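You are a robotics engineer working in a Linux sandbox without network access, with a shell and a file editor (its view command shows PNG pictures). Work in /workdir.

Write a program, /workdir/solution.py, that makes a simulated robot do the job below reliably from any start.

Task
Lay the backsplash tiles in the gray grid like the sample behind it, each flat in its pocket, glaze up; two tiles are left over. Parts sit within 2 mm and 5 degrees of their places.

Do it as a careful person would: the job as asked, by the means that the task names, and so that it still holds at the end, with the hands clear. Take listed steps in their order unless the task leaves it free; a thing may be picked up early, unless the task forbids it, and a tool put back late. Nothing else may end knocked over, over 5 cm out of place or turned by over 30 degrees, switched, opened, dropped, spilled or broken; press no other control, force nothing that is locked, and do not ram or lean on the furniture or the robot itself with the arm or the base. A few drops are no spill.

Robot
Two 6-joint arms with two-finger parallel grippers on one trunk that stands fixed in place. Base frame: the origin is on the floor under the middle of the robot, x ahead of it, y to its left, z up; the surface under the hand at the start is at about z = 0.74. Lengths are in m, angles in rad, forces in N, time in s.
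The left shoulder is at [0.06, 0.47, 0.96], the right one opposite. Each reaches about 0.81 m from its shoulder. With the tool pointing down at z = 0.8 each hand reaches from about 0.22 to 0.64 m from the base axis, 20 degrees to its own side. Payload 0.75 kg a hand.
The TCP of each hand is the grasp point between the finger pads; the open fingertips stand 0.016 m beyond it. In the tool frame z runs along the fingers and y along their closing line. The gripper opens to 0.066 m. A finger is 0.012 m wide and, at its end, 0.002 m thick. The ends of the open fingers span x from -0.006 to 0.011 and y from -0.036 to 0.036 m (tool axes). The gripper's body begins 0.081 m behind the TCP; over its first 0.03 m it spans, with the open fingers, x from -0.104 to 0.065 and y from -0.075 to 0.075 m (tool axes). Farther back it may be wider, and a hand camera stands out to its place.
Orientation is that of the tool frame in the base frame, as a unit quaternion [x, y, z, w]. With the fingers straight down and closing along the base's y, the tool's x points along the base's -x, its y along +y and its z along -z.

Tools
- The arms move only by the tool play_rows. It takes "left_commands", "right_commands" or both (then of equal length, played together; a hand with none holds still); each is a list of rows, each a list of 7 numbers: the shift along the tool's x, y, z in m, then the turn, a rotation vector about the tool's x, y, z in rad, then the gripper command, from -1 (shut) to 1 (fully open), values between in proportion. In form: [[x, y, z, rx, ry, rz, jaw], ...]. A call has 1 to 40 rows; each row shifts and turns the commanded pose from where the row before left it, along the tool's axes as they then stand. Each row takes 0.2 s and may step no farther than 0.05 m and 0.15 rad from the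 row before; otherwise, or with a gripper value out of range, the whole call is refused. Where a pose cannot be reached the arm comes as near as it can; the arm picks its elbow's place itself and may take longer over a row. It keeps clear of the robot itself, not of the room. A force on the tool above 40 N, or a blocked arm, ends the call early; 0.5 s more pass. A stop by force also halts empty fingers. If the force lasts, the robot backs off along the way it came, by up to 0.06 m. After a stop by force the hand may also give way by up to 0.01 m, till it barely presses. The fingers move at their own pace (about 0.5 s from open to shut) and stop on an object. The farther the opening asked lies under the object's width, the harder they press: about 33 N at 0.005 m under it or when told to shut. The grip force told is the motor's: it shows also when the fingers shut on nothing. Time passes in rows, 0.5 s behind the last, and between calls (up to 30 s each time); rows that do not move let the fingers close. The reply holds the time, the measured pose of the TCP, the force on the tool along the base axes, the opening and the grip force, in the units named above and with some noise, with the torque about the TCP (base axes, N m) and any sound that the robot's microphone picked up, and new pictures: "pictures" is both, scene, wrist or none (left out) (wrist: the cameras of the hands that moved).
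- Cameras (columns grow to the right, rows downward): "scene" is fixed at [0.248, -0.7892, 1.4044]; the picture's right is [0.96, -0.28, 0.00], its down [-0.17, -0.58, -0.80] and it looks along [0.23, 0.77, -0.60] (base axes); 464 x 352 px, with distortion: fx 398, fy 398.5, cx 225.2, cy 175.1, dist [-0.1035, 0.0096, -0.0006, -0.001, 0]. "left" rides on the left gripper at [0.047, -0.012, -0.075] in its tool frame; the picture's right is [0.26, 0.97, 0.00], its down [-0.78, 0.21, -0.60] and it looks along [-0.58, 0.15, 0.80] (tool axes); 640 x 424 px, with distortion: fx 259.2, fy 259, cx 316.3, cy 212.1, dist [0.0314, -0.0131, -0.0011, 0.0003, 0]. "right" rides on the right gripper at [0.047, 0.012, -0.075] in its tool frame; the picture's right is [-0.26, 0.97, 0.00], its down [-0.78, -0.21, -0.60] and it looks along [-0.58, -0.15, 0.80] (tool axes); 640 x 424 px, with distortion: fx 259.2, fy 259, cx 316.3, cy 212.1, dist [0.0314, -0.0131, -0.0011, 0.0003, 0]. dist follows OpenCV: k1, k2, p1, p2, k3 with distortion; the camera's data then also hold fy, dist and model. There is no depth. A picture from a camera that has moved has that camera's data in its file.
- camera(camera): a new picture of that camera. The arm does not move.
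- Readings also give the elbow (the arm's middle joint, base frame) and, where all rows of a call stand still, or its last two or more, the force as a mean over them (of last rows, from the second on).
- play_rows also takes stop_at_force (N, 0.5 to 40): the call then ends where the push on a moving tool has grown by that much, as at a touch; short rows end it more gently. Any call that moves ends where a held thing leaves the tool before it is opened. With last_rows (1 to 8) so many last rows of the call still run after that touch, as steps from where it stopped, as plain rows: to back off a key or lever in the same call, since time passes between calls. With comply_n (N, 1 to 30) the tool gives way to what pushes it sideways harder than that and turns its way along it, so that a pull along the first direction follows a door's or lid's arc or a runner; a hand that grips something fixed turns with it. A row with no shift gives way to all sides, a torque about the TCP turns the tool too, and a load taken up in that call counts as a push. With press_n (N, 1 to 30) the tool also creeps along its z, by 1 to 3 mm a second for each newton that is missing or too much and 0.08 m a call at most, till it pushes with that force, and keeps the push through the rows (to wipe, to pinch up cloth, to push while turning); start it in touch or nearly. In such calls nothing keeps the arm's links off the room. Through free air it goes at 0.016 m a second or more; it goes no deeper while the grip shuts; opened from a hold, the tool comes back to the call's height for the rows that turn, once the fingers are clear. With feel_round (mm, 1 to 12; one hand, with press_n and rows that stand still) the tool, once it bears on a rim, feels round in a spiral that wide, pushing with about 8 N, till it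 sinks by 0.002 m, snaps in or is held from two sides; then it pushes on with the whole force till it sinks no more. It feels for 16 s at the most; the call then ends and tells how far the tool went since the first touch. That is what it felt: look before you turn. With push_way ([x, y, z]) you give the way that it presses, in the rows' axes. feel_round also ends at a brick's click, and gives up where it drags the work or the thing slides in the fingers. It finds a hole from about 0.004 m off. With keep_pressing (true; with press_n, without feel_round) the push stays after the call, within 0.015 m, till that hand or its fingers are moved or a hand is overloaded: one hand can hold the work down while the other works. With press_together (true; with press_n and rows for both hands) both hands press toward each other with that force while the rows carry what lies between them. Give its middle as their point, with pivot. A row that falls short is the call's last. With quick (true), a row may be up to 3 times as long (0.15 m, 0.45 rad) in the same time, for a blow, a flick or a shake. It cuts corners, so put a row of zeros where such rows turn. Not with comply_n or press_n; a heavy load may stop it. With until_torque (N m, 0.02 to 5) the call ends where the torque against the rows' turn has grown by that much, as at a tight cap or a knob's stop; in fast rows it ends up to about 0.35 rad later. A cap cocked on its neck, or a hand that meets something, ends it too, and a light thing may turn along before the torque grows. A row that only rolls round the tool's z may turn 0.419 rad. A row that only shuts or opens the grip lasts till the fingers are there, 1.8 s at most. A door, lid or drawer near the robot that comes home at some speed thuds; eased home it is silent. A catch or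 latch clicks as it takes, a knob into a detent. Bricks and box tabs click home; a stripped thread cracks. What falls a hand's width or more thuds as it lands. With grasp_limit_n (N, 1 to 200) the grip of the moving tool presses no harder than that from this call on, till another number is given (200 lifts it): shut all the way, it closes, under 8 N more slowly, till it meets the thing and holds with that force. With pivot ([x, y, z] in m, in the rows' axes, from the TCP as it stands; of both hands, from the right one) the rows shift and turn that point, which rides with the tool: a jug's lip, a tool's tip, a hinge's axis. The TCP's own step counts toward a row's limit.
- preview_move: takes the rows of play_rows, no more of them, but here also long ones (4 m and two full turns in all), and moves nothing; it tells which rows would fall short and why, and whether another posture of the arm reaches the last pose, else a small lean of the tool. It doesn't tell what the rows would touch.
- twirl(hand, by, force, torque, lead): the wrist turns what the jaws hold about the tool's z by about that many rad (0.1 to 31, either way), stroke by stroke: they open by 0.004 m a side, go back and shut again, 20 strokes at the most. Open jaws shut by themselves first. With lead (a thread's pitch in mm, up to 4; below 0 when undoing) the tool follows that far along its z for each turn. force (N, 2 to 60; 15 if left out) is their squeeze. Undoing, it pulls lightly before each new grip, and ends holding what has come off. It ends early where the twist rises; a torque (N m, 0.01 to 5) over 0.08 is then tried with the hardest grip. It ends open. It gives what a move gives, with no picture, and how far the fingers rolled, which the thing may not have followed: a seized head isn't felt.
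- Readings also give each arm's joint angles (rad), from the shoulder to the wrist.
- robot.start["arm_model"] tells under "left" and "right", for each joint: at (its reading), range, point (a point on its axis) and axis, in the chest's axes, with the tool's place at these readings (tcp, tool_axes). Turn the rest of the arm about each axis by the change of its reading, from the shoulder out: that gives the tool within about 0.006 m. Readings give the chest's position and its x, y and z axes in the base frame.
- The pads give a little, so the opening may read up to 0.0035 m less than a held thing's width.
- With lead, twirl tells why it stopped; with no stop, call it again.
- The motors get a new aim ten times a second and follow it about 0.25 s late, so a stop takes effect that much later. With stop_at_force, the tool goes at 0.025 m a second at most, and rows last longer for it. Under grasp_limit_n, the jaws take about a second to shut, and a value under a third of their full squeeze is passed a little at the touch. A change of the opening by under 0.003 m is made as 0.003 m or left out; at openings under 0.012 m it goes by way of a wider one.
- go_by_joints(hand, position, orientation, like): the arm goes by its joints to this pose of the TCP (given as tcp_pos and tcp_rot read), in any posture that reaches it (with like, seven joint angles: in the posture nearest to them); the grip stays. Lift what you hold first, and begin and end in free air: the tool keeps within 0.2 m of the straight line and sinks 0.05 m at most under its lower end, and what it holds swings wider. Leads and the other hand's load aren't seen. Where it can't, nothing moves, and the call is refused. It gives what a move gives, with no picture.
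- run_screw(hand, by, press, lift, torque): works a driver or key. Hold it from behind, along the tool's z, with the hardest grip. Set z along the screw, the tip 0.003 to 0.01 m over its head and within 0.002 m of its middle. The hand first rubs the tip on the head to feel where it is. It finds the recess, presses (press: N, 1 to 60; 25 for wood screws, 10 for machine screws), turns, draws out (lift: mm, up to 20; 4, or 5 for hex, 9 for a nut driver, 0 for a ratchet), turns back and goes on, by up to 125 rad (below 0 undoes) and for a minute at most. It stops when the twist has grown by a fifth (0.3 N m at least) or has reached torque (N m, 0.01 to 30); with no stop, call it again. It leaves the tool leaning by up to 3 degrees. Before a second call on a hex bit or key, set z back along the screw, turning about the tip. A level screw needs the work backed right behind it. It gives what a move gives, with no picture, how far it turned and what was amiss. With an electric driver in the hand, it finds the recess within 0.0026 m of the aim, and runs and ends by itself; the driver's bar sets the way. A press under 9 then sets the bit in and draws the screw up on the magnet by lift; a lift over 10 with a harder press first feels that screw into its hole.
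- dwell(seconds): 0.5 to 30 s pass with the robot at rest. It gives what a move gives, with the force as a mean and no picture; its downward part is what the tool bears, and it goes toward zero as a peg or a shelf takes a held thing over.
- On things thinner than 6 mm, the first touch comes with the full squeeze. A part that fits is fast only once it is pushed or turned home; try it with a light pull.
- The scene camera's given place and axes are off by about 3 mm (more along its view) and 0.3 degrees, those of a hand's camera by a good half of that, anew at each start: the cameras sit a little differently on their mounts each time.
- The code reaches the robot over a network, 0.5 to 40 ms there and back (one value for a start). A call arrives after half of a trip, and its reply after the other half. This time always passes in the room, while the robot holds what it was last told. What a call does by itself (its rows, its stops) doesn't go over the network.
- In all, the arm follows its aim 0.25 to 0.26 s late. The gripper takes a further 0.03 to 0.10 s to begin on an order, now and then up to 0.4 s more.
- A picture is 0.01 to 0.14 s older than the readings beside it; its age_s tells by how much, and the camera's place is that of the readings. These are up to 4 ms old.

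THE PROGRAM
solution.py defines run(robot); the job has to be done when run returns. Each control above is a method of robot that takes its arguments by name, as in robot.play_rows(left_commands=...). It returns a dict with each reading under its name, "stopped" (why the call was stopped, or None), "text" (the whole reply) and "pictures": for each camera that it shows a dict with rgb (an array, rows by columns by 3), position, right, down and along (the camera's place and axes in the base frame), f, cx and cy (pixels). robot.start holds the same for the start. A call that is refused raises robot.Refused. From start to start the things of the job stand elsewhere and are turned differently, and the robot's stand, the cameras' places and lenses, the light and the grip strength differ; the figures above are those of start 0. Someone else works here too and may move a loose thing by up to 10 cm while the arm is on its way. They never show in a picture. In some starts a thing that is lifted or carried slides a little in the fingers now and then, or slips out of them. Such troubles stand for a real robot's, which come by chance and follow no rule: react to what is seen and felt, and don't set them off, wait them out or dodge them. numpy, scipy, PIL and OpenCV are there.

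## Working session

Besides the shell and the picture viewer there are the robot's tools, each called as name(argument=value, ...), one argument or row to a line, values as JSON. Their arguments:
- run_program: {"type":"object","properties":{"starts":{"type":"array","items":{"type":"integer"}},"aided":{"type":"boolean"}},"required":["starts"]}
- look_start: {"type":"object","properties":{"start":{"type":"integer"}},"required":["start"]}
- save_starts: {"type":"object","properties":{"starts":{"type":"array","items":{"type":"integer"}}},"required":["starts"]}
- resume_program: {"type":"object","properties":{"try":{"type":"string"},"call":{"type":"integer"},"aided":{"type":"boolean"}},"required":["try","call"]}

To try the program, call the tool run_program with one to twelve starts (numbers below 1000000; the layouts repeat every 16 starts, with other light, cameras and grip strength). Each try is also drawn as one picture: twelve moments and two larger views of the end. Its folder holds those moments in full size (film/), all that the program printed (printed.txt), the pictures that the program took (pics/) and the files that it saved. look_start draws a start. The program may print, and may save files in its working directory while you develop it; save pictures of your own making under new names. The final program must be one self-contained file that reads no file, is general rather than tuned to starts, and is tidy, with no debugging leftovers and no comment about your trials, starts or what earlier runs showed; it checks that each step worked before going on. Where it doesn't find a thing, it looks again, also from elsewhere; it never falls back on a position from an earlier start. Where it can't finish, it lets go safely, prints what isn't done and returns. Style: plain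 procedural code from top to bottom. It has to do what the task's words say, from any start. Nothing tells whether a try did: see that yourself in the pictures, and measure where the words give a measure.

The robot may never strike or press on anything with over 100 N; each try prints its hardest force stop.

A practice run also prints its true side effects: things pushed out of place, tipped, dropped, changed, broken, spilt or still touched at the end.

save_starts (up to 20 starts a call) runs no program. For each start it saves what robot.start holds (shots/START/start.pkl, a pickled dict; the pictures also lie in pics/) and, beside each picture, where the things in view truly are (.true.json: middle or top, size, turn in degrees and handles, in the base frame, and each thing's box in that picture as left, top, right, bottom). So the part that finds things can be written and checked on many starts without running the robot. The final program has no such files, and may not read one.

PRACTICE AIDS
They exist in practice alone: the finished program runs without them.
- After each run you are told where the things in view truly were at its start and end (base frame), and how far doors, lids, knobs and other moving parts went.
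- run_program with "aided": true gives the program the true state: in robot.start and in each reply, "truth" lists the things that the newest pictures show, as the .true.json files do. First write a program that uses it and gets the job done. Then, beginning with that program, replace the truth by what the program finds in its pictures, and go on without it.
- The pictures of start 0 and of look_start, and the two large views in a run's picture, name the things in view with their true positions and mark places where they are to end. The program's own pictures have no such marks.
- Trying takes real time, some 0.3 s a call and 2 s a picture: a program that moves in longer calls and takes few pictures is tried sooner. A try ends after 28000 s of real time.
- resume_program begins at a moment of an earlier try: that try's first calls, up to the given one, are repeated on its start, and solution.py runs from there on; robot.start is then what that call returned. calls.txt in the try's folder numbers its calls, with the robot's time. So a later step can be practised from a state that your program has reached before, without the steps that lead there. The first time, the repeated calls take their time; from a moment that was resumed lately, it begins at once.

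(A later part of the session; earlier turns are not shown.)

```bash
cd /workdir; cat dev/dbg.py dev/mk.sh dev/final.sh dev/x.py; wc -l runs/013*/trace.txt; sed -n 150,420p runs/013_start9/trace.txt | cut -c1-190
```

```text
import pickle, time
np.set_printoptions(precision=2, suppress=True, linewidth=220)
LOG = []
TR = []
NAMES=['large cream','short brown','square teal','short black','square white','short white','square black','short teal','small yellow','long brown','small teal','small cream']
class Spy:
    def __init__(s,r): s.r=r;s.start=r.start;s.Refused=r.Refused;s.n=0;s.truth={t['name']:t for t in r.start.get('truth',[])}
    def __getattr__(s,k):
        def f(**a):
            if k=='play_rows' and s.truth and False:a['pictures']='wrist'
            r=getattr(s.r,k)(**a);s.n+=1;s.last=r;s.clock=r.get('clock')
            for t in r.get('truth',[]):s.truth[t['name']]=t
            return r
        return f
SPY=[None]
def trace(*a):
    TR.append(' '.join([f'[{SPY[0].n} p{len(LOG)}]']+[str(x).replace('np.float64','').replace('np.int64','') for x in a]));open('trace.txt','a').write(TR[-1]+'\n')
CALLS=[]
def trace_call(arm,part):
    import sys as _s
    r=SPY[0].last
    CALLS.append(dict(n=SPY[0].n,hand=arm['hand'],fn=[_s._getframe(i).f_code.co_name for i in (2,3)],rows=len(part),aim=arm['aim'].copy(),q=arm['q'].copy(),sag=sag(arm,arm['q']),jaw=arm['jaw'],width=arm['width'],tool=tool_at(arm),force=r[arm['hand']+'_wrist_force'],lag={k:v.copy() for k,v in arm['lag'].items()},stopped=r['stopped'],clock=r['clock']))
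def tpose(t): return flat(*t['centre'][:2],np.radians(t['yaw']),t['centre'][2])
def true_name(job,tile):
    if 'name' not in tile and SPY[0].truth:
        c=[t for t in SPY[0].truth.values() if t['name'].endswith('tile')]
        tile['name']=min(c,key=lambda t:np.linalg.norm(np.array(t['centre'][:2])-tile['pose'][:2,3]))['name']
    return tile.get('name',tile['pocket'] is not None and NAMES[tile['pocket']])
def true_offset(job,tile):
    th=SPY[0].truth
    if not th:return ''
    t=th[true_name(job,tile)];d=inv(tpose(th['laying grid'])@seat(tile['pocket'])[0])@tpose(t)
    return 'TRUE',((d[:3,3]+[0,0,.002])*1000).round(1),round(np.degrees(wrap(yaw_of(d),np.pi/2)),1),t.get('tilt')
_look=look
def look(job,arm):
    v=_look(job,arm)
    LOG.append(dict(tag=str(SPY[0].n),hand=arm['hand'],rgb=cv2.imencode('.png',v['colour'].astype(np.uint8))[1],view={k:v[k] for k in('f','fy','cx','cy','dist','q','pose')},mount=arm['mount'],width=arm['width'],truth=dict(SPY[0].truth),G=job['grid'],laid=laid(job),fn=__import__('sys')._getframe(1).f_code.co_name,held=arm['held'] and dict(part=arm['held']['part'],grasp=arm['held']['grasp'],half=arm['held']['half'],pocket=arm['held']['tile']['pocket']),tiles=[{k:t[k] for k in('pose','half','pocket','laid','looks','shade')} for t in job['tiles']]))
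    return v
_run=run
def run(robot):
    SPY[0]=Spy(robot);LOG.clear();CALLS.clear();t0=time.time();c0=time.process_time()
    try:_run(SPY[0])
    finally:
        pickle.dump(LOG,open('log.pkl','wb'));pickle.dump(CALLS,open('calls.pkl','wb'));print('calls',SPY[0].n,'pics',len(LOG),'real',round(time.time()-t0),'cpu',round(time.process_time()-c0))
CHEAT={}
def cheat(job,tile): return np.array(CHEAT.get(tile['pocket'],(0,0)))/1000
cd /workdir; cat src/[a-z]_*.py dev/dbg.py $1 > solution.py; python -m py_compile solution.py
cd /workdir; cat src/[a-z]_*.py | grep -v '#dbg' > solution.py; python -m py_compile solution.py
CHEAT={8:(2.3,0),2:(0,-2.3),3:(2,2),4:(-2.3,0),11:(0,2.3)}
  620 runs/013_start4/trace.txt
  763 runs/013_start9/trace.txt
 1383 total
[231 p45] seat 0.97 [1.   0.85 0.57 1.  ] [ 0.27 -0.44 -0.1  -0.46  0.18 -4.91] [-0.09 -0.1  -0.1  -0.11] ('TRUE', array([ 0.4, -1.1, -0. ]), (0.0), 0)
[231 p45] seat 1.0 [1.   0.95 0.57 1.  ] [  0.28  -0.35  -0.33 -30.44  -0.31  -6.55] [ 0.04 -0.72  0.06 -0.7 ] ('TRUE', array([ 0.4, -1.1, -0. ]), (0.0), 0)
[231 p45] good True ('TRUE', array([ 0.4, -1.1, -0. ]), (0.0), 0)
[231 p45] ===== small teal tile ('right', array([0.01, 0.01]), (0.0), (0.0), True)
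[231 p45] travel 0 0 12
[233 p45] travel 0 0 41
[237 p46] first True 1.0 [1. 1. 1. 1.] [ 0.96 -4.44  0.79 -0.19  0.53  1.21]
[239 p47] second 0.93 [1.   0.79 1.   0.93] [ 1.86 -4.87  2.87 -0.39  1.05 -3.66]
[240 p47] settled 0 [ 0.24 -0.06  0.46 -0.9  -2.04 -4.26]
[241 p47] down [ 0.61  0.89  0.5   3.03 -3.65 -5.53]
[243 p47] shut 0.0235 28.2 [ 1.1   1.19  0.74  5.22 -5.73 -7.09]
[243 p47] travel 0 0 7
[246 p48] held 0.94 [1.   0.   1.   0.14] [-0.1   0.08  0.35 -0.38  0.5  -0.32]
[246 p48] grid 26 170 0.85 [-0.64 -0.2   0.38 -0.44  1.65 -2.92]
[247 p48] settled 0 [-0.36  0.9  -0.33  3.2  -2.18  9.03]
[251 p48] unsettled [ 0.37  1.47 -0.39  2.93 -1.51  4.25]
[252 p49] held 0.75 [0.86 0.14 0.71 0.  ] [-0.02 -0.1  -0.44 -0.04 -0.3   0.14]
[252 p49] grid 12 144 0.83 [ 0.05  0.12  0.03  0.48  0.5  -0.58]
[256 p49] settled 4 [ 0.37 -0.2   0.18  0.49 -5.14 -5.59]
[258 p49] landed [ 0.4   0.56 -1.56  7.16 -6.52 -5.78] ('TRUE', array([ 0.5, -0.5, -0. ]), (0.0), 1)
[260 p49] released 0 0.0305 [ 0.53  0.54 -1.56  7.2  -8.39 -5.82] ('TRUE', array([ 0.5, -0.5, -0. ]), (0.0), 0)
[261 p49] travel 0 0 1
[264 p50] grid 26 217 0.86 [-0.07 -0.15  0.07  0.63  2.28  0.26]
[264 p50] travel 0 0 2
[267 p51] grid 26 281 0.89 [0.51 0.26 0.38 1.08 2.87 0.27]
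[267 p51] seat 1.0 [1. 1. 1. 1.] [ 0.45 -0.27  0.73  0.09 -0.13 -1.37] [0.73 0.73 0.73 0.73] ('TRUE', array([ 0.5, -0.5, -0. ]), (0.0), 0)
[267 p51] seat 1.0 [1. 1. 1. 1.] [ 0.55 -0.18  1.31  6.13 -3.38 -3.06] [1.19 1.35 1.28 1.43] ('TRUE', array([ 0.5, -0.5, -0. ]), (0.0), 0)
[267 p51] good True ('TRUE', array([ 0.5, -0.5, -0. ]), (0.0), 0)
[267 p51] ===== short brown tile ('left', array([0.03, 0.01]), (1.5), (1.7), True)
[267 p51] travel 0 0 35
[270 p51] travel 0 0 29
[274 p52] first True 1.0 [1. 1. 1. 1.] [-0.35  0.05  0.92  0.43  0.23  1.56]
[276 p53] second 0.9 [1.   0.65 1.   1.  ] [-0.32 -0.25  0.71  0.73 -1.57  4.45]
[277 p53] settled 0 [ 0.88 -0.08  0.46 -0.99 -4.27  2.08]
[278 p53] down [ 1.29 -1.28  1.01 -4.59 -7.25 -3.04]
[280 p53] shut 0.0235 27.9 [ 1.18 -1.19  0.87 -4.63 -5.21 -1.05]
[280 p53] travel 0 0 15
[283 p54] held 0.96 [1.  0.4 1.  0.6] [-0.46 -0.24  0.06 -0.22 -1.61 -3.95]
[283 p54] grid 26 207 0.96 [-0.43  0.26  0.15  2.91  1.05  3.92]
[286 p54] settled 2 [ 0.07 -0.44 -1.28 -0.77 -9.09 -0.33]
[288 p54] settled 1 [ 0.19 -0.08 -1.23  3.21 -6.76 -7.55]
[289 p55] held 1.0 [1.  0.5 1.  0.6] [-0.54 -0.27  0.22  0.34 -3.75 -3.8 ]
[289 p55] grid 12 204 0.97 [ 0.33 -0.15  0.01  0.85  0.79  0.29]
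[290 p55] settled 1 [  0.23  -0.16   1.05  -0.54 -10.32  -6.63]
[293 p55] landed [ 0.72  0.69 -1.18  0.11 -9.54 -2.25] ('TRUE', array([-0.4, -0.9,  1. ]), (0.0), 1)
[295 p55] released 0 0.0305 [ 0.64  1.21 -1.48  2.65 -9.93 -3.68] ('TRUE', array([-0.4, -0.9, -0. ]), (0.0), 0)
[296 p55] travel 0 0 1
[299 p56] grid 26 289 0.95 [ 0.07 -0.04  0.2   3.22  1.54  0.16]
[299 p56] travel 0 0 2
[302 p57] grid 26 243 0.87 [-0.35  0.3   0.92  0.94  0.32  1.58]
[302 p57] seat 0.94 [1.   1.   1.   0.71] [-0.53 -0.34  0.28 -0.24  0.85 -1.87] [0.29 0.28 0.27 0.26] ('TRUE', array([-0.4, -0.9, -0. ]), (0.0), 0)
[302 p57] seat 1.0 [1. 1. 1. 1.] [ -0.55  -0.32   0.67 -17.72  43.16  -5.07] [ 1.68  0.74  0.61 -0.34] ('TRUE', array([-0.4, -0.9, -0. ]), (0.0), 0)
[302 p57] good True ('TRUE', array([-0.4, -0.9, -0. ]), (0.0), 0)
[302 p57] ===== long brown tile ('right', array([0.04, 0.01]), (0.0), (0.8), True)
[302 p57] travel 0 0 37
[305 p57] travel 0 0 17
[308 p58] first True 1.0 [1. 1. 1. 1.] [-3.23 -3.03  1.97 -0.08 -0.24 -3.39]
[310 p59] second 0.68 [1.  0.5 1.  0.5] [-3.6  -2.29  1.33 -0.02  3.26 -5.12]
[312 p59] settled 1 [-0.27 -0.67 -0.1  -7.56  2.01 -1.79]
[314 p59] down [-0.43 -0.76 -0.28 -7.14  1.78 -3.3 ]
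[316 p59] shut 0.0236 28.3 [ 0.37 -1.05  0.09 -9.15 -1.53 -3.89]
[316 p59] travel 0 0 6
[319 p60] held 0.97 [1.   0.77 1.   0.62] [-0.09  0.09  0.58  0.75 -0.39 -3.51]
[319 p60] grid 26 128 0.88 [-0.4  -0.45  0.43 -0.15 -2.   -4.87]
[320 p60] settled 0 [-0.87 -0.15 -1.49  3.03  0.02 -4.68]
[322 p60] settled 1 [ 0.84 -0.28  1.45  2.71 -5.71 -1.86]
[323 p61] held 0.91 [1.   0.62 1.   0.62] [-0.11  0.02  0.52  0.43  0.2  -3.4 ]
[323 p61] grid 12 117 0.85 [ 0.06 -0.07 -0.3   1.04 -0.51  0.2 ]
[329 p61] settled 6 [ 0.38 -0.    0.54  3.56 -4.03 -2.89]
[332 p61] landed [-0.79  0.87 -2.78  3.86 -1.69 -2.29] ('TRUE', array([-0.4,  0.6,  3. ]), (0.0), 1)
[334 p61] released 1 0.0266 [-1.22  0.08 -3.11  2.38 -0.42 -2.56] ('TRUE', array([-0.2, -0.4, -0. ]), (0.0), 0)
[335 p61] travel 0 0 1
[338 p62] grid 26 180 0.88 [-0.42  0.93  0.2  -0.01 -1.74  2.86]
[338 p62] travel 0 0 5
[341 p63] grid 26 395 0.86 [ 0.11  0.41  0.1   0.95 -2.94  0.64]
[341 p63] seat 0.94 [1.   0.92 1.   0.88] [-0.26 -0.64  0.76  0.39  1.06 -2.44] [0.79 0.8  0.71 0.72] ('TRUE', array([-0.2, -0.4, -0. ]), (0.0), 0)
[341 p63] seat 0.94 [1.   0.92 1.   0.88] [-0.21 -0.6   1.08  6.27  8.61 -3.51] [1.35 1.5  0.65 0.81] ('TRUE', array([-0.2, -0.4, -0. ]), (0.0), 0)
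[341 p63] good True ('TRUE', array([-0.2, -0.4, -0. ]), (0.0), 0)
[341 p63] ===== square teal tile ('left', array([0.03, 0.03]), (0.0), (0.0), False)
[341 p63] travel 0 0 12
[343 p63] travel 0 0 10
[346 p64] first True 1.0 [0.7 1.  1.  0.5] [ 0.98 -2.34  0.35  2.39  1.46 -0.09]
[348 p65] second 0.96 [0.85 0.85 1.   0.7 ] [ 1.53 -2.04  1.45  4.48  0.46 -1.84]
[350 p65] settled 1 [-0.04 -0.03 -1.39 -4.12  2.07  0.02]
[353 p65] down [ 0.02 -0.09  1.1  -0.19  1.72 -5.52]
[355 p65] shut 0.0517 27.7 [-0.58 -0.05  0.65 -1.55  7.81 -5.79]
[355 p65] travel 0 0 3
[358 p66] held 1.0 [1.  0.6 1.  0.7] [ 0.15 -0.12 -0.44  0.4   2.79 -8.62]
[362 p66] set down [ 1.79  0.43 -0.7   4.06 -4.55  0.37]
[364 p66] ===== square teal tile ('right', array([0.03, 0.03]), (0.0), (0.8), True)
[364 p66] travel 0 0 10
[366 p66] travel 0 0 12
[369 p67] first True 1.0 [0.9 0.7 1.  1. ] [ 1.55 -0.82 -0.04 -0.6   0.   -1.16]
[371 p68] second 0.99 [0.95 0.85 1.   0.95] [ 1.94 -1.14  0.82 -2.3   0.56 -0.26]
[373 p68] settled 1 [ 0.01 -0.71 -0.62 -2.    2.95 -7.71]
[375 p68] down [ 0.8  -1.57  1.46 -7.8   0.01 -5.77]
[377 p68] shut 0.0517 27.7 [ 0.62 -1.36  1.47 -4.47 -0.07 -7.93]
[377 p68] travel 0 0 4
[380 p69] held 1.0 [1.  0.7 1.  0.7] [ 0.82 -0.16 -0.16 -1.82  4.09 -9.07]
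[380 p69] grid 26 168 0.89 [ 0.39 -0.44  0.56  0.88 -0.2  -0.92]
[382 p69] settled 1 [-0.63 -0.11  0.11  2.39  1.25 -4.24]
[384 p69] settled 1 [-0.36 -0.63 -0.97 -0.07 11.47 -1.86]
[385 p70] held 1.0 [1.  0.7 1.  0.7] [ 0.82 -0.14 -0.08 -1.45 -1.13 -7.98]
[385 p70] grid 12 154 0.87 [ 0.13  0.3  -0.01 -0.14  0.57  0.37]
[395 p70] unsettled [ 0.26  1.05 -0.06  4.75 10.92  1.25]
[397 p70] settled 1 [-0.86  0.51  0.5   5.16 -1.44  3.22]
[398 p71] held 1.0 [1.  0.7 1.  0.7] [ 0.76 -0.17 -0.13 -1.77 -5.59 -6.91]
[398 p71] grid 12 149 0.88 [-0.1  -0.2  -0.05 -0.19 -0.1  -0.02]
[400 p71] settled 2 [0.23 0.25 0.54 4.45 1.61 1.91]
[403 p71] blocked [-0.4   3.75 -4.41  5.26  0.18  5.06] ('TRUE', array([-0.6,  3.7,  4. ]), (0.0), 1)
[405 p71] released 1 0.0547 [-0.64  3.89 -4.52  5.88  0.28  2.22] ('TRUE', array([-0.5,  2.7,  2. ]), (0.0), 5)
[406 p71] travel 0 0 1
[409 p72] grid 26 197 0.85 [-0.21 -0.    0.32  1.04 -0.29 -0.45]
[409 p72] travel 0 0 6
[412 p73] grid 26 280 0.9 [ 0.41  0.26  0.62  1.02 -1.06  3.85]
[412 p73] seat 0.43 [0.65 0.5  0.4  0.05] [  0.54   0.92  -0.05   0.52  -0.11 -16.3 ] [-0.07 -0.04 -0.07 -0.04] ('TRUE', array([-0.5,  2.7,  2. ]), (-1.0), 5)
[412 p73] seat 0.89 [0.95 0.65 0.9  0.85] [ -0.31   2.1    2.91  90.82  -2.09 -10.63] [0.47 5.27 0.55 5.36] ('TRUE', array([-0.5,  2.7,  2. ]), (-1.0), 5)
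[412 p73] wipe 1 0 [ 1.62 -0.38  4.96  4.42  0.71  1.6  -2.84 -3.43]
[412 p73] travel 0 0 3
[415 p74] grid 26 74 0.71 [-0.59  1.25  0.98  0.29 -0.38  5.15]
[417 p74] wipe from [ 0.89  1.55  0.7   0.73 -7.03 -0.43]
[418 p74] wipe to [ 1.1  -0.    0.75  4.   -6.83  0.86]
[418 p74] travel 0 0 6
[421 p75] grid 26 197 0.86 [ 0.51 -1.5   0.28  1.21 -0.96 -8.58]
[421 p75] travel 0 0 6
[424 p76] grid 26 276 0.89 [ 0.2   0.31  0.7   0.63 -1.51  3.88]
[424 p76] seat 0.97 [0.95 0.95 0.9  0.8 ] [-0.09 -0.05  0.54  0.2   0.81  0.54] [0.56 0.57 0.52 0.53] ('TRUE', array([ 0. , -0.3, -0. ]), (0.0), 0)
[424 p76] seat 0.97 [0.95 0.95 0.9  0.8 ] [-0.14 -0.05  0.93  6.32  3.58  0.68] [0.86 1.2  0.67 1.01] ('TRUE', array([ 0. , -0.3, -0. ]), (0.0), 0)
[424 p76] good True ('TRUE', array([ 0. , -0.3, -0. ]), (0.0), 0)
[424 p76] ===== square white tile ('left', array([0.03, 0.03]), (0.0), (0.0), False)
[424 p76] travel 0 0 16
[426 p76] travel 0 0 38
[431 p77] first True 1.0 [0.8 1.  1.  0.6] [1.5  1.32 3.41 0.16 0.51 0.3 ]
[433 p78] second 1.0 [0.9 1.  1.  0.8] [ 0.69  0.31  1.29 -2.31  5.71  0.55]
[436 p78] settled 2 [ 0.01 -0.04  0.18  2.64 -3.45 -4.52]
[438 p78] down [ 1.37 -0.07  1.32  2.83 -9.33 -4.48]
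[440 p78] shut 0.0517 28.0 [ 1.55  0.18  1.32  4.39 -9.27 -2.12]
[440 p78] travel 0 0 4
[443 p79] held 0.91 [1.  0.4 1.  0.7] [-0.59  0.06  0.57 -0.84 -3.09 -4.98]
[447 p79] set down [ 0.59 -0.41 -1.19 -1.4  -2.73  4.22]
[449 p79] ===== square white tile ('right', array([0.03, 0.03]), (0.6), (0.5), True)
[449 p79] travel 0 0 38
[453 p79] travel 0 0 13
[456 p80] first True 1.0 [1. 1. 1. 1.] [ 1.38 -2.18  1.81  0.1  -0.02 -2.3 ]
[458 p81] second 1.0 [1. 1. 1. 1.] [ 0.57 -2.01 -0.53  0.31 -0.65 -1.49]
[459 p81] settled 0 [-0.89 -0.68  0.04 -3.87 -5.99 -4.34]
[460 p81] down [-0.76 -1.04  0.64 -6.93 -4.33 -2.54]
[462 p81] shut 0.0516 27.8 [ 0.01  0.49 -1.26 -3.28 -7.63 -4.66]
[462 p81] travel 0 0 9
[465 p82] held 0.97 [1.  0.6 1.  0.5] [ 0.2  -0.05  1.03 -1.02 -5.72 -5.13]
[465 p82] grid 26 90 0.84 [-0.89 -0.19  0.44  0.81 -0.26 -4.27]
[466 p82] settled 0 [-0.12 -0.76  1.68 -0.92 -2.63 -4.01]
[470 p82] unsettled [-2.   -0.83 -6.22  2.32  5.36  4.84]
[471 p83] held 0.94 [1.  0.6 1.  0.4] [ 0.16 -0.06  1.14 -0.87 -6.52 -4.77]
[471 p83] grid 12 83 0.84 [-0.01  0.03  0.28  0.43  0.02  0.49]
[481 p83] unsettled [ -1.81   3.17  -5.29  13.36 -17.12  14.34]
[485 p83] unsettled [ -1.6    2.79  -4.86  -9.67  -3.58 -16.19]
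[486 p84] held 0.81 [1.  0.3 1.  0.3] [  0.35  -0.08   1.59   0.76 -10.8   -3.52]
[486 p84] grid 12 84 0.83 [ 0.02 -0.13 -0.28 -0.39  0.49 -0.63]
[496 p84] unsettled [-1.76  2.75 -5.56  3.87  2.31  1.95]
[500 p84] unsettled [-1.13  1.68 -5.6  -2.7   7.4   4.79]
[501 p85] held 0.84 [1.  0.3 1.  0.4] [  0.35  -0.02   1.71   1.78 -11.01  -3.55]
[501 p85] grid 12 86 0.83 [-0.46 -0.3  -0.18 -0.34  0.18 -1.74]
[511 p85] unsettled [ -1.18   1.64  -5.78  -6.62  27.34 -10.13]
[515 p85] unsettled [-0.93  1.85 -6.11 -0.66 12.95 -6.17]
[516 p86] held 0.94 [1.  0.6 1.  0.4] [  0.37   0.01   1.71   2.35 -10.24  -2.89]
[516 p86] grid 12 115 0.9 [-0.18 -0.09  0.49 -0.37  0.23 -1.96]
[526 p86] unsettled [ 0.43  0.72 -5.5   6.37 -0.57  2.04]
[529 p86] blocked [ -1.92   5.19 -11.76  -3.68   1.47 -10.47] ('TRUE', array([-1.8,  4.9, 11. ]), (-0.0), 2)
[531 p86] released 0 0.0578 [  1.47   2.94  -8.07  -0.98  -9.27 -21.28] ('TRUE', array([-1.8,  4.9, 11. ]), (-1.0), 17)
[532 p86] travel 0 0 1
[535 p87] grid 26 134 0.88 [-0.39  0.01  0.51  0.59  0.84 -1.76]
[535 p87] travel 0 0 4
[538 p88] grid 26 214 0.83 [-0.55  2.23  0.58  0.5   1.36 13.68]
[538 p88] seat 0.28 [0.55 0.05 0.05 0.4 ] [ 0.81  0.8  -0.08  0.    0.06 15.43] [-0.08 -0.08 -0.09 -0.09] ('TRUE', array([-6.5,  9.2, 11. ]), (-31.0), 16)
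[538 p88] seat 0.31 [0.55 0.15 0.1  0.3 ] [  0.46   1.29   3.32 124.83   0.64  37.08] [-0.02  6.57  0.06  6.66] ('TRUE', array([-6.5,  9.2, 11. ]), (-31.0), 16)
[538 p88] good False ('TRUE', array([-6.5,  9.2, 11. ]), (-31.0), 16)
[538 p88] ===== square black tile ('right', array([0.03, 0.03]), (0.0), (0.0), True)
[538 p88] travel 0 0 8
[541 p89] first True 0.97 [0.8 0.6 0.9 1. ] [-2.77  0.75 -0.51 -0.72  0.48 -3.29]
[543 p90] second 0.59 [0.85 0.15 0.55 0.5 ] [-2.75  0.71  0.64  1.21  3.75 -5.79]
[543 p90] ===== square black tile ('right', array([0.03, 0.03]), (0.0), (0.0), True)
[543 p90] travel 0 0 6
[546 p91] first True 0.97 [0.7 0.4 0.9 1. ] [ -1.49   4.99  -0.26  -0.89   0.21 -13.96]
[548 p92] second 0.68 [0.8  0.1  0.85 0.5 ] [ -0.57   4.47   1.75  -1.24  -5.29 -22.85]
[554 p92] settled 5 [-0.51 -0.72  1.67  1.19 11.92 -6.55]
[554 p92] down [-0.51 -0.72  0.17  1.19 11.92 -6.55]
[556 p92] shut 0.0517 28.5 [  1.34  -1.27   1.2    0.09   2.14 -11.21]
[556 p92] travel 0 0 6
[559 p93] held 0.91 [0.8 0.7 0.9 0.7] [-0.02  0.05  0.74 -0.65 -9.52 -3.76]
[559 p93] grid 26 107 0.77 [-0.37  0.25  0.32 -1.38 -1.19 -0.4 ]
[562 p93] settled 2 [ 0.2  -0.19  0.89  1.92  3.49  1.67]
[565 p93] settled 2 [-0.3  -0.39  0.98  6.64 -6.58  1.51]
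[566 p94] held 1.0 [1.  0.7 1.  0.7] [-0.22 -0.07  0.31  0.79 -0.58 -7.72]
[566 p94] grid 12 122 0.79 [ 0.35  0.08 -0.1  -0.54  0.12 -0.22]
[576 p94] unsettled [ 0.52 -0.94  1.65 21.06 -1.51  5.29]
[580 p94] unsettled [ 0.57  0.81  0.52  7.76 -7.03 -0.8 ]
[581 p95] held 0.94 [1.  0.7 0.8 0.7] [-0.24 -0.04  0.36  0.94  1.21 -6.5 ]
[581 p95] grid 12 115 0.78 [ 0.15 -0.22 -0.26 -0.82 -0.79  0.63]
[590 p95] settled 9 [ 0.55 -0.27  1.14 11.44 12.21  7.83]
[591 p95] landed [ 0.05 -0.29 -1.1  10.03 10.68  9.49] ('TRUE', array([ 0.9, -1. , -0. ]), (0.0), 1)
[593 p95] released 0 0.0578 [ 0.19 -0.82 -0.79  6.97 10.27 10.24] ('TRUE', array([ 0.9, -1. , -0. ]), (0.0), 0)
[594 p95] travel 0 0 1
[597 p96] grid 26 133 0.74 [-0.45  0.06  0.13 -0.7  -0.95  0.56]
[597 p96] travel 0 0 5
[600 p97] grid 26 205 0.86 [-0.    0.46  0.11 -0.1  -1.47  1.97]
[600 p97] seat 0.75 [0.7 0.8 0.5 1. ] [ 0.15 -0.53  0.46  0.37 -0.76 -4.71] [0.43 0.45 0.47 0.49] ('TRUE', array([ 0.9, -1. , -0. ]), (0.0), 0)
[600 p97] seat 0.78 [0.8 0.5 0.8 1. ] [  0.63  -0.19   0.94  -6.32  41.93 -18.79] [ 2.23  1.87  0.01 -0.34] ('TRUE', array([ 0.9, -1. , -0. ]), (0.0), 0)
[600 p97] good True ('TRUE', array([ 0.9, -1. , -0. ]), (0.0), 0)
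[600 p97] ===== small cream tile ('left', array([0.01, 0.01]), (0.0), (0.0), False)
[600 p97] travel 0 0 16
[602 p97] travel 0 0 31
[605 p98] first True 1.0 [1. 1. 1. 1.] [ 2.7   2.01  4.49 -0.85  0.68  2.41]
[607 p99] second 1.0 [1. 1. 1. 1.] [ 1.66  0.83  1.98 -1.85  2.79  3.38]
[608 p99] settled 0 [ 0.13  0.58 -1.    1.78 -2.12 -0.02]
[609 p99] down [ 0.5  -0.51  0.48 -2.02 -1.39 -3.67]
[611 p99] shut 0.0235 28.0 [ 0.7  -0.08  0.9   1.   -3.91 -1.9 ]
[611 p99] travel 0 0 7
[614 p100] held 1.0 [1.   0.14 1.   0.29] [-1.19  0.19 -0.77  0.33  0.17  0.61]
[618 p100] set down [-0.99 -0.32 -3.52 -4.91  2.73 -1.53]
[620 p100] ===== small cream tile ('right', array([0.01, 0.01]), (0.0), (0.8), True)
[620 p100] travel 0 0 34
[623 p100] travel 0 0 13
[626 p101] first True 1.0 [1. 1. 1. 1.] [ 2.82 -0.28  1.16 -0.36  0.92 -3.26]
[628 p102] second 1.0 [1. 1. 1. 1.] [ 2.58  0.05  0.59 -1.25 -0.19 -4.97]
[630 p102] settled 1 [-0.46 -0.44 -1.12 -4.18 11.37  3.73]
[631 p102] down [  2.18  -2.1    6.06 -10.9    0.92   4.46]
[633 p102] shut 0.0236 28.6 [ 2.11 -1.63  6.04 -9.7   2.44  6.19]
[633 p102] travel 0 0 4
[636 p103] held 0.94 [0.86 0.29 1.   0.29] [ 0.82 -0.34  0.63 -0.29  0.72 -4.19]
[636 p103] grid 26 55 0.63 [-0.13 -0.65  0.12  1.85  0.1  -2.55]
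[636 p103] grid searched None
[636 p103] travel 0 0 4
[639 p104] travel 0 0 4
[642 p105] held 0.94 [0.86 0.29 1.   0.29] [ 0.82 -0.33  0.67 -0.32  0.76 -4.27]
[642 p105] grid 26 34 0.54 [-0.4   1.24  3.17 -0.22 -0.65 -0.33]
[642 p105] grid searched None
[642 p105] travel 0 0 4
[645 p106] travel 0 0 4
[648 p107] held 1.0 [1.   0.29 1.   0.29] [ 0.86 -0.33  0.69 -0.3   0.78 -4.26]
[648 p107] grid 26 51 0.53 [ 0.07  0.51  0.36  1.36  0.05 -0.37]
[648 p107] grid searched None
[648 p107] travel 0 0 4
[651 p108] travel 0 0 24
[655 p109] held 1.0 [1.   0.29 1.   0.29] [ 0.96 -0.25  0.52  0.04 -0.33 -4.84]
[659 p109] set down [ 10.17  28.58 -29.76 136.23 -51.11   7.73]
[659 p109] travel 0 0 7
[662 p110] held 1.0 [1.   0.29 1.   0.29] [ 0.94 -0.24  0.56 -0.02 -0.3  -4.85]
[666 p110] set down [ 1.36  2.23 -0.7   9.04 -1.47 -3.04]
[668 p110] ===== small cream tile ('right', array([0.01, 0.01]), (0.0), (0.8), True)
[668 p110] travel 0 0 31
[672 p111] first True 1.0 [1. 1. 1. 1.] [ 1.87 -0.64  1.77  0.22 -1.55 -5.36]
[674 p112] second 1.0 [1. 1. 1. 1.] [ 1.18 -0.41  0.37  0.73 -3.17 -8.39]
[678 p112] settled 3 [ 1.18  0.22  1.35 -3.82 -8.75  2.76]
[678 p112] down [ 1.18  0.22 -0.15 -3.82 -8.75  2.76]
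[680 p112] shut 0.0235 28.0 [ 0.54  0.14 -0.64 -7.15 -5.9   4.92]
[680 p112] travel 0 0 8
[683 p113] held 1.0 [1.   0.14 1.   0.14] [ 0.26 -0.17  0.51 -0.13  0.78  1.02]
[683 p113] grid 26 62 0.57 [-0.01  0.43  0.24  1.64  0.11 -0.95]
[683 p113] grid searched None
[683 p113] travel 0 0 4
[686 p114] travel 0 0 3
[689 p115] held 1.0 [1.   0.14 1.   0.14] [ 0.25 -0.15  0.51 -0.04  0.55  0.69]
[689 p115] grid 26 63 0.53 [ 0.19  0.17  0.18  1.92 -0.03  0.37]
[689 p115] grid searched None
[689 p115] travel 0 0 4
[692 p116] travel 0 0 3
[695 p117] held 1.0 [1.   0.14 1.   0.14] [ 0.23 -0.12  0.5   0.01  0.79  0.99]
[695 p117] grid 26 52 0.46 [ 0.19  0.35  0.19  0.67  0.07 -0.59]
[695 p117] grid searched None
[695 p117] travel 0 0 4
```

```bash
cd /workdir; sed -n 420,763p runs/013_start9/trace.txt | grep -v -E "travel|first|second|held|settled [0-9]| grid [0-9]" | cut -c1-170 | head -120
```

```text
[706 p119] set down [ 10.07  23.09 -20.1   96.1  -44.85  11.47]
[713 p120] set down [ 0.46 -0.03 -1.61  7.29  2.24 -1.66]
[715 p120] ===== small cream tile ('right', array([0.01, 0.01]), (0.0), (0.8), True)
[724 p122] down [ 2.2  -1.58  5.65 -4.29 -4.63 -1.45]
[726 p122] shut 0.0235 27.9 [ 2.52 -1.29  5.74 -2.91 -8.92 -2.89]
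[729 p123] grid searched None
[735 p125] grid searched None
[741 p127] grid searched None
[752 p129] set down [  7.32  18.14 -28.69  83.09 -33.25  15.08]
[759 p130] set down [ 0.27 -0.7  -1.22 -3.16  9.33  2.65]
[761 p130] ===== short black tile ('right', array([0.03, 0.01]), (0.0), (0.8), True)
[772 p132] down [ 1.07 -0.02  3.89 -2.39  3.82  4.21]
[774 p132] shut 0.0235 28.2 [ 1.14  0.07  4.11 -1.48  2.1   4.55]
[777 p133] grid searched None
[783 p135] grid searched None
[789 p137] grid searched None
[800 p139] set down [ 11.7   25.2  -26.23 108.18 -53.1   23.75]
[807 p140] set down [  1.13   1.46 -26.72   7.28  -6.5   -0.04]
[814 p141] set down [ 11.11  24.91 -27.56 118.68 -56.4   10.15]
[821 p142] set down [  26.77   40.46  -26.29  205.13 -138.3     5.24]
[830 p144] ===== short black tile ('right', array([0.03, 0.01]), (0.0), (0.8), True)
[840 p146] down [-0.27 -2.38  4.45 -9.37 -2.68  4.15]
[842 p146] shut 0.0235 27.9 [  1.33  -2.51   5.53  -8.89 -10.6    2.42]
[845 p147] grid searched None
[851 p149] grid searched None
[857 p151] grid searched None
[868 p153] set down [  6.06  13.77 -29.01  60.13 -29.55  19.61]
[875 p154] set down [  3.84   9.48 -25.37  35.84 -21.47   6.59]
[882 p155] set down [ 10.2   20.61 -27.26  99.42 -52.86  11.65]
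[889 p156] set down [  26.96   40.08  -24.82  204.32 -134.      8.91]
[898 p158] ===== short black tile ('right', array([0.03, 0.01]), (0.0), (0.8), True)
[906 p160] down [ -1.76  -2.69   5.13 -17.16  10.4    6.24]
[908 p160] shut 0.0235 27.8 [ -1.16  -0.86   5.39 -11.92   4.54  11.57]
[911 p161] grid searched None
[917 p163] grid searched None
[923 p165] grid searched None
[934 p167] set down [  2.63  13.09 -26.97  63.24 -23.05   7.83]
[941 p168] set down [  1.32   8.12 -26.35  24.6   -9.54  20.24]
[948 p169] set down [ 13.84  30.37 -25.34 153.84 -77.73   4.58]
[955 p170] set down [  21.81   35.45  -26.68  192.   -120.49   15.87]
[961 p171] ===== short black tile ('right', array([0.03, 0.01]), (0.0), (0.8), True)
[969 p173] down [ -1.15  -2.53   5.6  -12.78   6.95  -0.98]
[971 p173] shut 0.0235 27.8 [  0.14  -2.08   6.34 -11.37  -1.13   3.61]
[974 p174] grid searched None
[980 p176] grid searched None
[986 p178] grid searched None
[997 p180] set down [  3.67  11.07 -27.67  54.05 -21.06   2.18]
[1004 p181] set down [ -1.4    8.55 -28.99  21.8    2.64  12.56]
[1011 p182] set down [  7.55  20.89 -26.82 101.62 -44.51  13.45]
[1018 p183] set down [  25.66   37.53  -25.41  196.53 -127.04   -1.99]
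[1020 p183] ===== short white tile ('right', array([0.01, 0.03]), (0.0), (0.1), True)
[1030 p185] down [  3.45   0.16   7.46   0.09 -25.16   9.73]
[1032 p185] shut 0.0515 28.1 [  2.74  -1.81   7.39  -3.09 -28.13   6.93]
[1040 p186] unsettled [-1.13 -0.51 -1.51  5.38  6.85 -3.41]
[1051 p187] blocked [ 0.76  0.09 -5.17  2.2   8.29  5.  ] ('TRUE', array([ 1.3, -0.5,  4. ]), (0.0), 1)
[1063 p188] unsettled [ 0.74 -0.7   0.14  0.63 -3.08  6.11]
[1071 p189] blocked [-1.08  1.55 -4.57  7.92 -4.68  6.07] ('TRUE', array([-1. ,  1.2,  4. ]), (0.0), 0)
[1073 p189] released 0 0.0586 [-1.19  1.54 -5.05  6.53 -6.04  5.4 ] ('TRUE', array([0.1, 0.3, 2. ]), (2.0), 5)
[1080 p191] seat 0.56 [0.5 0.  0.7 1. ] [-0.83  0.78  0.05  0.22  0.14 22.87] [0.05 0.06 0.04 0.05] ('TRUE', array([0.1, 0.3, 2. ]), (2.0), 5)
[1080 p191] seat 1.0 [1. 1. 1. 1.] [-0.64  0.84  2.37 76.4  -9.57 21.64] [0.23 4.26 0.48 4.52] ('TRUE', array([0.1, 0.3, 2. ]), (2.0), 5)
[1080 p191] wipe 1 1 [ 0.25  0.2   2.7   3.31  0.02  2.4  -1.95 -1.5 ]
[1087 p192] wipe from [-0.5  -3.24  0.79 -6.66  2.65 -3.98]
[1088 p192] wipe to [-4.19 -3.03 -1.25 -4.81 11.44 -4.24]
[1096 p194] seat 1.0 [1. 1. 1. 1.] [-0.1  -0.73  0.24 -0.09 -0.02 -0.85] [0.24 0.23 0.24 0.23] ('TRUE', array([ 0.4, -1.6, -0. ]), (0.0), 0)
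[1096 p194] seat 0.93 [1.   0.64 1.   1.  ] [-0.11 -0.9   0.35 13.61 -9.15 -2.84] [-0.12  0.6   0.11  0.83] ('TRUE', array([ 0.4, -1.6, -0. ]), (0.0), 0)
[1096 p194] good True ('TRUE', array([ 0.4, -1.6, -0. ]), (0.0), 0)
[1096 p194] ===== large cream tile ('right', array([0.04, 0.03]), (0.0), (0.9), True)
[1107 p196] down [-0.05 -0.16 -0.06 -4.49 11.4   4.64]
[1109 p196] shut 0.0519 27.5 [ 0.37  0.13 -0.45 -4.51  9.51  4.57]
[1116 p197] ===== large cream tile ('right', array([0.04, 0.03]), (0.0), (0.9), True)
[1123 p199] down [-1.26 -0.6  -0.49 -6.36  9.55 -0.62]
[1125 p199] shut 0.0519 27.5 [-0.97 -0.49 -0.69 -6.3   9.57 -0.73]
[1142 p201] landed [-0.22  0.62 -1.51  2.13  1.95  1.82] ('TRUE', array([-0.1, -0.6,  1. ]), (0.0), 0)
[1144 p201] released 1 0.0551 [-1.03  1.19 -3.66  3.65  3.82  0.27] ('TRUE', array([ 0.2,  1.6, -0. ]), (0.0), 0)
[1151 p203] grid searched None
[1151 p203] good False ('TRUE', array([ 0.2,  1.6, -0. ]), (0.0), 0)
[1151 p203] ===== small cream tile ('right', array([0.01, 0.01]), (0.0), (0.8), True)
[1160 p205] down [ 0.57 -0.67 -0.22 -1.31 -0.36 -0.66]
[1162 p205] shut 0.0235 27.9 [ 0.18 -0.32 -0.34 -0.21  1.2   1.03]
[1165 p206] grid searched None
[1171 p208] grid searched None
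[1177 p210] grid searched None
[1188 p212] set down [  3.32   9.84 -22.61  39.23 -23.94  28.47]
[1195 p213] set down [-0.09  0.21 -2.36  1.07  5.    2.15]
[1197 p213] ===== small cream tile ('right', array([0.01, 0.01]), (0.0), (0.8), True)
[1205 p215] down [ 1.47 -0.76  0.89 -3.02 -1.68 -0.38]
[1207 p215] shut 0.0235 28.2 [ 1.94  0.82  1.02  2.55 -1.8   0.88]
[1210 p216] grid searched None
[1216 p218] grid searched None
[1222 p220] grid searched None
[1233 p222] set down [  5.93  13.   -26.03  62.51 -40.02  15.2 ]
[1238 p223] set down [-1.93  1.32  0.06  5.02  2.52 11.16]
[1240 p223] ===== short black tile ('right', array([0.03, 0.01]), (0.0), (0.8), True)
[1249 p225] down [ 0.6  -0.16  1.59 -1.98 -7.01  0.54]
[1251 p225] shut 0.0235 28.1 [  1.51   0.44   2.     0.12 -11.24   1.03]
[1261 p226] unsettled [ -1.68   2.3  -10.2   -7.58   0.37  -6.19]
[1272 p227] unsettled [-2.02  2.83 -9.8  11.36 25.7  -0.19]
[1276 p227] unsettled [ -1.4    2.57  -9.67  -3.33   6.84 -14.21]
[1287 p228] unsettled [ 0.29  0.38 -9.71  5.9  31.74  0.82]
[1291 p228] unsettled [-0.26  1.01 -9.31 13.14 17.   -1.31]
[1302 p229] unsettled [-0.17  1.16 -9.4   5.89 27.93 -2.09]
[1306 p229] unsettled [ -0.68   1.42  -9.46   1.45  14.5  -10.2 ]
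[1317 p230] unsettled [ 1.11  0.06 -9.83  8.46 28.43 -0.71]
[1320 p230] blocked [ -4.85   2.72 -15.93  -2.68  29.93  -9.65] ('TRUE', array([-4.4,  2.5, 15. ]), (0.0), 1)
[1322 p230] released 1 0.0265 [ -3.54   1.44 -15.13  -6.06  21.25 -19.52] ('TRUE', array([-4.4,  2.5, 16. ]), (1.0), 0)
[1326 p231] grid searched None
[1326 p231] good False ('TRUE', array([-4.3,  1.5, 16. ]), (1.0), 0)
```

```bash
cd /workdir; grep -v -E "travel|first|second|held|settled [0-9]| grid [0-9]|study|match|down|shut|seat" runs/013_start4/trace.txt | cut -c1-170
```

```text
[37 p12] calibrated [1.82 0.31 0.96 1.41 0.85 1.89 1.38 1.78 1.59 1.03 1.05 0.74] [ 0.16 -0.42  0.55 -1.45 -0.71 -2.39] [ 0.38  0.82 -0.01 -1.8  -0.61 -1.02]
[64 p20] calibrated [2.03 0.67 1.23 1.58 0.95 1.88 1.54 1.66 1.51 1.3  1.27 1.01 1.11 2.18 2.47 1.78 2.31] [ 0.64 -0.24  0.09 -0.67 -1.66 -0.21] [ 1.04  0.2  -0.16 -1.13 
[68 p21] rivals 11 [-0.05  0.03] [[-0.6115933513531981, 0.13146808769728974], [-0.3669261748212944, 0.0010450247029852536]] ['small cream tile', 'small white tile']
[80 p22] pinched 0.0019 [ 1.65 -0.02 -2.15  2.83  2.53  1.56] [-0.04 -0.02  0.  ]
[81 p22] pulled 0.0019 [ 2.2   1.5  -2.28  9.03 -0.07  3.42]
[86 p23] now [-0.07  4.37 -0.6  -2.19 -0.38  1.4 ]
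[86 p23] ===== small yellow tile ('right', array([0.01, 0.01]), (1.2), (0.9), True)
[113 p27] blocked [-3.64 -0.41 -4.3  -0.28 12.36  2.4 ] ('TRUE', array([0.2, 4.7, 4. ]), (0.0), 1)
[115 p27] released 0 0.0305 [-2.37 -0.67 -3.36 -4.77 10.35  3.08] ('TRUE', array([0.2, 3.7, 2. ]), (0.0), 11)
[122 p29] wipe 1 1 [ 1.02 -0.17  5.65  5.72  0.61  1.94 -4.39 -4.29]
[128 p30] wipe from [  4.1    2.38   3.55   7.89 -10.37  -1.15]
[129 p30] wipe to [-3.61  2.31 -1.3   0.26  5.32  1.82]
[132 p31] grid searched ((380), (0.93))
[135 p32] good True ('TRUE', array([ 0.3,  0.6, -0. ]), (0.0), 0)
[135 p32] ===== short teal tile ('left', array([0.01, 0.03]), (0.0), (0.0), False)
[160 p35] ===== short teal tile ('right', array([0.03, 0.01]), (0.0), (0.0), True)
[189 p39] unsettled [-0.6   0.37  0.6  14.97 11.5   6.66]
[192 p39] blocked [-1.68  1.53 -4.56 18.97 15.78  7.32] ('TRUE', array([-1.9,  1.8,  4. ]), (0.0), 2)
[197 p40] landed [ 0.83 -0.63 -0.99 -2.13 -4.05  0.4 ] ('TRUE', array([ 1.2,  0.1, -0. ]), (0.0), 1)
[199 p40] released 0 0.0305 [ 0.31 -1.04 -1.3  -5.   -1.42 -0.12] ('TRUE', array([ 0.2, -0. , -0. ]), (0.0), 0)
[206 p42] good True ('TRUE', array([ 0.2, -0. , -0. ]), (0.0), 0)
[206 p42] ===== small teal tile ('right', array([0.01, 0.01]), (0.0), (0.0), True)
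[227 p46] landed [ 1.35  0.33 -1.58  5.69 -6.3   6.47] ('TRUE', array([0.8, 1. , 1. ]), (0.0), 0)
[229 p46] released 0 0.0305 [ 1.2  -0.15 -1.87  4.99 -6.28  0.23] ('TRUE', array([ 0.9,  0. , -0. ]), (1.0), 0)
[236 p48] good True ('TRUE', array([ 0.9,  0. , -0. ]), (1.0), 0)
[236 p48] ===== short brown tile ('left', array([0.03, 0.01]), (0.0), (0.0), False)
[259 p51] ===== short brown tile ('right', array([0.03, 0.01]), (0.0), (0.0), True)
[290 p55] landed [ 1.49  1.01 -2.09 -0.   -1.41 -1.8 ] ('TRUE', array([-0.5, -0.2,  1. ]), (1.0), 1)
[292 p55] released 0 0.0305 [ 1.62  1.14 -2.07 -0.33 -3.37  0.22] ('TRUE', array([-0.5, -0.2, -0. ]), (0.0), 0)
[299 p57] good True ('TRUE', array([-0.5, -0.2, -0. ]), (0.0), 0)
[299 p57] ===== long brown tile ('right', array([0.04, 0.01]), (0.5), (0.9), True)
[319 p60] unsettled [ 0.   -0.21 -0.95 -6.13 -1.35  0.45]
[331 p61] landed [ -0.26  -0.49  -2.41  -7.33 -13.57  -5.39] ('TRUE', array([-0.3,  0. ,  1. ]), (1.0), 1)
[333 p61] released 1 0.0267 [ -0.73  -0.11  -3.02  -5.35 -12.15  -7.79] ('TRUE', array([-0.3,  0. , -0. ]), (0.0), 0)
[340 p63] good True ('TRUE', array([-0.3,  0. , -0. ]), (0.0), 0)
[340 p63] ===== square teal tile ('right', array([0.03, 0.03]), (0.0), (0.8), True)
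[363 p67] blocked [-1.08  0.73 -5.07  2.18 -2.61  1.05] ('TRUE', array([0.4, 2.6, 4. ]), (0.0), 1)
[365 p67] released 1 0.0548 [-0.31  2.03 -5.23  5.41 -6.43  5.84] ('TRUE', array([0.6, 0.6, 2. ]), (0.0), 5)
[372 p69] wipe 0 1 [ 4.69  5.29 -0.12  1.65 -3.93 -3.28  1.03  0.49]
[377 p70] wipe from [0.2  2.64 0.39 6.13 3.02 0.31]
[378 p70] wipe to [-1.18 -0.02 -0.96  1.67  0.92 -2.74]
[384 p72] good True ('TRUE', array([-0.4,  0.5, -0. ]), (0.0), 0)
[384 p72] ===== square white tile ('left', array([0.03, 0.03]), (1.4), (1.4), False)
[401 p74] ===== square white tile ('left', array([0.03, 0.03]), (1.7), (1.7), False)
[438 p79] ===== square white tile ('right', array([0.03, 0.03]), (0.6), (0.6), True)
[466 p83] landed [ 0.7  -0.51 -1.86 -4.05  4.48 -6.42] ('TRUE', array([ 0.2,  1.3, -0. ]), (1.0), 1)
[468 p83] released 0 0.0575 [ 1.45  1.97 -2.29  5.42  6.06 -3.88] ('TRUE', array([-0.8,  1.3, -0. ]), (1.0), 0)
[475 p85] good True ('TRUE', array([-0.8,  1.3, -0. ]), (1.0), 0)
[475 p85] ===== square black tile ('right', array([0.03, 0.03]), (0.1), (0.0), True)
[494 p88] unsettled [-0.75  1.03 -3.44  3.2   8.54 -3.76]
[500 p89] landed [ 1.12 -1.22 -1.74 -1.28 -9.11 -3.46] ('TRUE', array([ 0.3, -1. ,  1. ]), (1.0), 1)
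[502 p89] released 0 0.0575 [ 0.47 -1.44 -2.34 -4.43 -6.19 -2.49] ('TRUE', array([ 0.3, -1. , -0. ]), (1.0), 0)
[509 p91] wipe 2 0 [-0.12 -0.29  0.9  -0.25  1.46  0.91  0.53  0.91]
[515 p92] wipe from [  2.45  -1.97   1.79 -10.36  -5.32   1.76]
[516 p92] wipe to [-5.33 -3.86 -1.68 -3.36 10.49 -4.96]
[520 p93] grid searched ((217), (0.8))
[523 p94] wipe 2 0 [-0.7  -0.76  0.34 -0.13  0.99  0.79  0.76  0.97]
[530 p95] wipe from [ 2.65 -1.08  1.53 -2.23 -0.02  2.27]
[531 p95] wipe to [-4.98 -3.89 -1.78 -2.82  8.24  1.75]
[535 p96] grid searched ((259), (0.84))
[538 p97] good True ('TRUE', array([ 0., -1., -0.]), (1.0), 0)
[538 p97] ===== small cream tile ('left', array([0.01, 0.01]), (0.0), (0.0), False)
[559 p100] ===== small cream tile ('right', array([0.01, 0.01]), (0.0), (0.8), True)
[584 p103] unsettled [ 1.06  1.29  0.23  3.55  4.95 -0.96]
[594 p104] blocked [  0.47  -3.16  -5.16  -7.74  26.81 -24.28] ('TRUE', array([-0.7,  1.3,  5. ]), (1.0), 2)
[596 p104] released 1 0.0265 [  1.39  -3.43  -4.96 -10.23  26.54 -26.27] ('TRUE', array([-1.5, -1.4, -0. ]), (0.0), 0)
[603 p106] good True ('TRUE', array([-1.5, -1.4, -0. ]), (0.0), 0)
[603 p106] ===== short black tile ('right', array([0.01, 0.03]), (0.0), (0.8), True)
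[624 p110] blocked [ -3.43  -1.81  -5.13 -11.75   8.6   -3.69] ('TRUE', array([-1.4,  3.1,  4. ]), (0.0), 1)
[626 p110] released 1 0.0545 [-4.33 -0.27 -5.35 -9.31 10.47 -5.26] ('TRUE', array([0.7, 4.1, 2. ]), (0.0), 11)
[633 p112] wipe 1 1 [ 3.84  2.73  6.44  7.52 -1.71  0.07 -4.4  -5.35]
[636 p113] grid searched None
[642 p115] wipe 1 0 [ 1.73  1.91  2.91  2.84 -0.3  -0.54 -2.25 -2.32]
[645 p116] grid searched None
[651 p118] wipe 1 1 [ 3.61  2.51  5.11  6.18 -1.43  0.41 -4.83 -5.4 ]
[654 p119] grid searched None
[660 p121] wipe 1 1 [ 3.54  2.47  3.97  5.07 -1.52  0.28 -4.56 -5.26]
[663 p122] grid searched None
[669 p124] wipe 1 1 [ 3.7   2.6   3.35  4.32 -1.47  0.21 -4.4  -5.32]
[672 p125] grid searched None
[678 p127] wipe 0 1 [ 1.72  1.87 -0.39 -0.44 -0.35 -0.59 -2.19 -2.34]
[683 p128] wipe from [-0.16  0.64  0.92  6.69  2.5   3.06]
[684 p128] wipe to [-6.48 -1.63  0.72  2.26  6.13 11.62]
[690 p130] wipe 0 1 [ 0.24  0.45 -0.15 -0.02  0.33  0.2  -2.54 -2.48]
[696 p131] wipe from [-0.25 -0.52  1.88 -4.42  3.74 -6.66]
[697 p131] wipe to [-4.93 -1.96  0.68  3.02  6.93  8.29]
[697 p131] good False ('TRUE', array([-1.3,  4.1,  3. ]), (0.0), 11)
[697 p131] ===== short white tile ('right', array([0.01, 0.03]), (0.0), (0.0), True)
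[720 p134] unsettled [-0.56  0.45 -6.54  1.39  6.01 -2.24]
[731 p135] unsettled [-0.81  1.22 -6.32 -5.11  1.43 -9.68]
[735 p135] unsettled [-0.55  0.63 -6.3   5.45  6.84 -3.8 ]
[746 p136] unsettled [-0.45  1.26 -6.45  2.77  4.6  -2.1 ]
[750 p136] unsettled [-0.09  0.68 -6.52  0.7  14.86  3.09]
[761 p137] unsettled [-0.3   1.48 -6.51 -5.92 17.77 -9.82]
[765 p137] unsettled [ 0.12  1.85 -6.2   5.99  5.83  0.8 ]
[776 p138] unsettled [ 0.15  1.11 -6.23 -3.7  14.17 -6.79]
[779 p138] blocked [ -2.4    4.71 -12.3   -7.39  12.92 -10.11] ('TRUE', array([10.2,  5.1, 12. ]), (1.0), 1)
[781 p138] released 0 0.0586 [ -0.39   4.69 -11.83  -5.17   2.87 -16.87] ('TRUE', array([6.1, 3.4, 8. ]), (-7.0), 31)
[788 p140] grid searched ((183), (0.76))
[788 p140] good False ('TRUE', array([6.1, 3.4, 8. ]), (-7.0), 31)
[788 p140] ===== large cream tile ('right', array([0.04, 0.03]), (0.1), (1.2), True)
[808 p143] unsettled [ 0.58 -0.    7.88 -1.21  6.11  8.65]
[812 p143] unsettled [ 0.84  0.9   1.88 -6.41 16.51  1.8 ]
[823 p144] unsettled [ 0.88 -0.53  0.75 -3.17 33.51  0.67]
[827 p144] unsettled [-0.49  0.29  1.61 -9.   15.18  4.24]
[840 p145] blocked [ -0.4    0.69  -4.44 -19.76  31.64  -4.15] ('TRUE', array([-0.2, -0. ,  4. ]), (1.0), 1)
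[844 p145] unsettled [ 1.42  0.32  1.41  0.04 24.5   8.39]
[855 p146] unsettled [ 1.4  -0.07  1.01 -2.2  47.02  1.76]
[859 p146] unsettled [  0.79  -1.11   0.06 -13.71   9.95  -4.33]
[870 p147] unsettled [ 1.1   0.35  1.42 -8.18 36.83  6.32]
[873 p147] blocked [  0.8    1.    -4.89 -16.76  44.72  13.05] ('TRUE', array([1.4, 2.1, 4. ]), (-1.0), 2)
[875 p147] released 1 0.0551 [  2.37   1.46  -6.66 -21.31  43.16  13.61] ('TRUE', array([-0.5,  3.3,  2. ]), (-2.0), 5)
[882 p149] wipe 1 0 [ 2.11 -0.74  6.36  3.89  0.76  0.53 -2.89 -5.04]
[885 p150] grid searched None
[891 p152] wipe 1 0 [ 2.16 -0.55  5.49  3.1   0.77  0.51 -2.75 -4.84]
[894 p153] grid searched None
[900 p155] wipe 1 0 [ 2.38 -0.79  4.16  1.15  0.75  0.09 -1.79 -4.59]
[903 p156] grid searched None
[909 p158] wipe 1 0 [ 2.46 -0.64  3.32  0.32  0.78  0.1  -1.64 -4.37]
[912 p159] grid searched None
[918 p161] wipe 1 0 [ 2.39 -0.79  2.56 -0.5   0.79  0.13 -1.73 -4.49]
[921 p162] grid searched None
[927 p164] wipe 0 0 [ 2.42 -0.77  1.78 -1.29  0.81  0.12 -1.7  -4.51]
[932 p165] wipe from [-0.36  4.    0.88 13.23  8.9  -0.13]
[933 p165] wipe to [-5.77 -4.06  0.15 -1.81  2.22 12.49]
[940 p167] good False ('TRUE', array([-25. ,  -0.6,   4. ]), (6.0), 0)
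```

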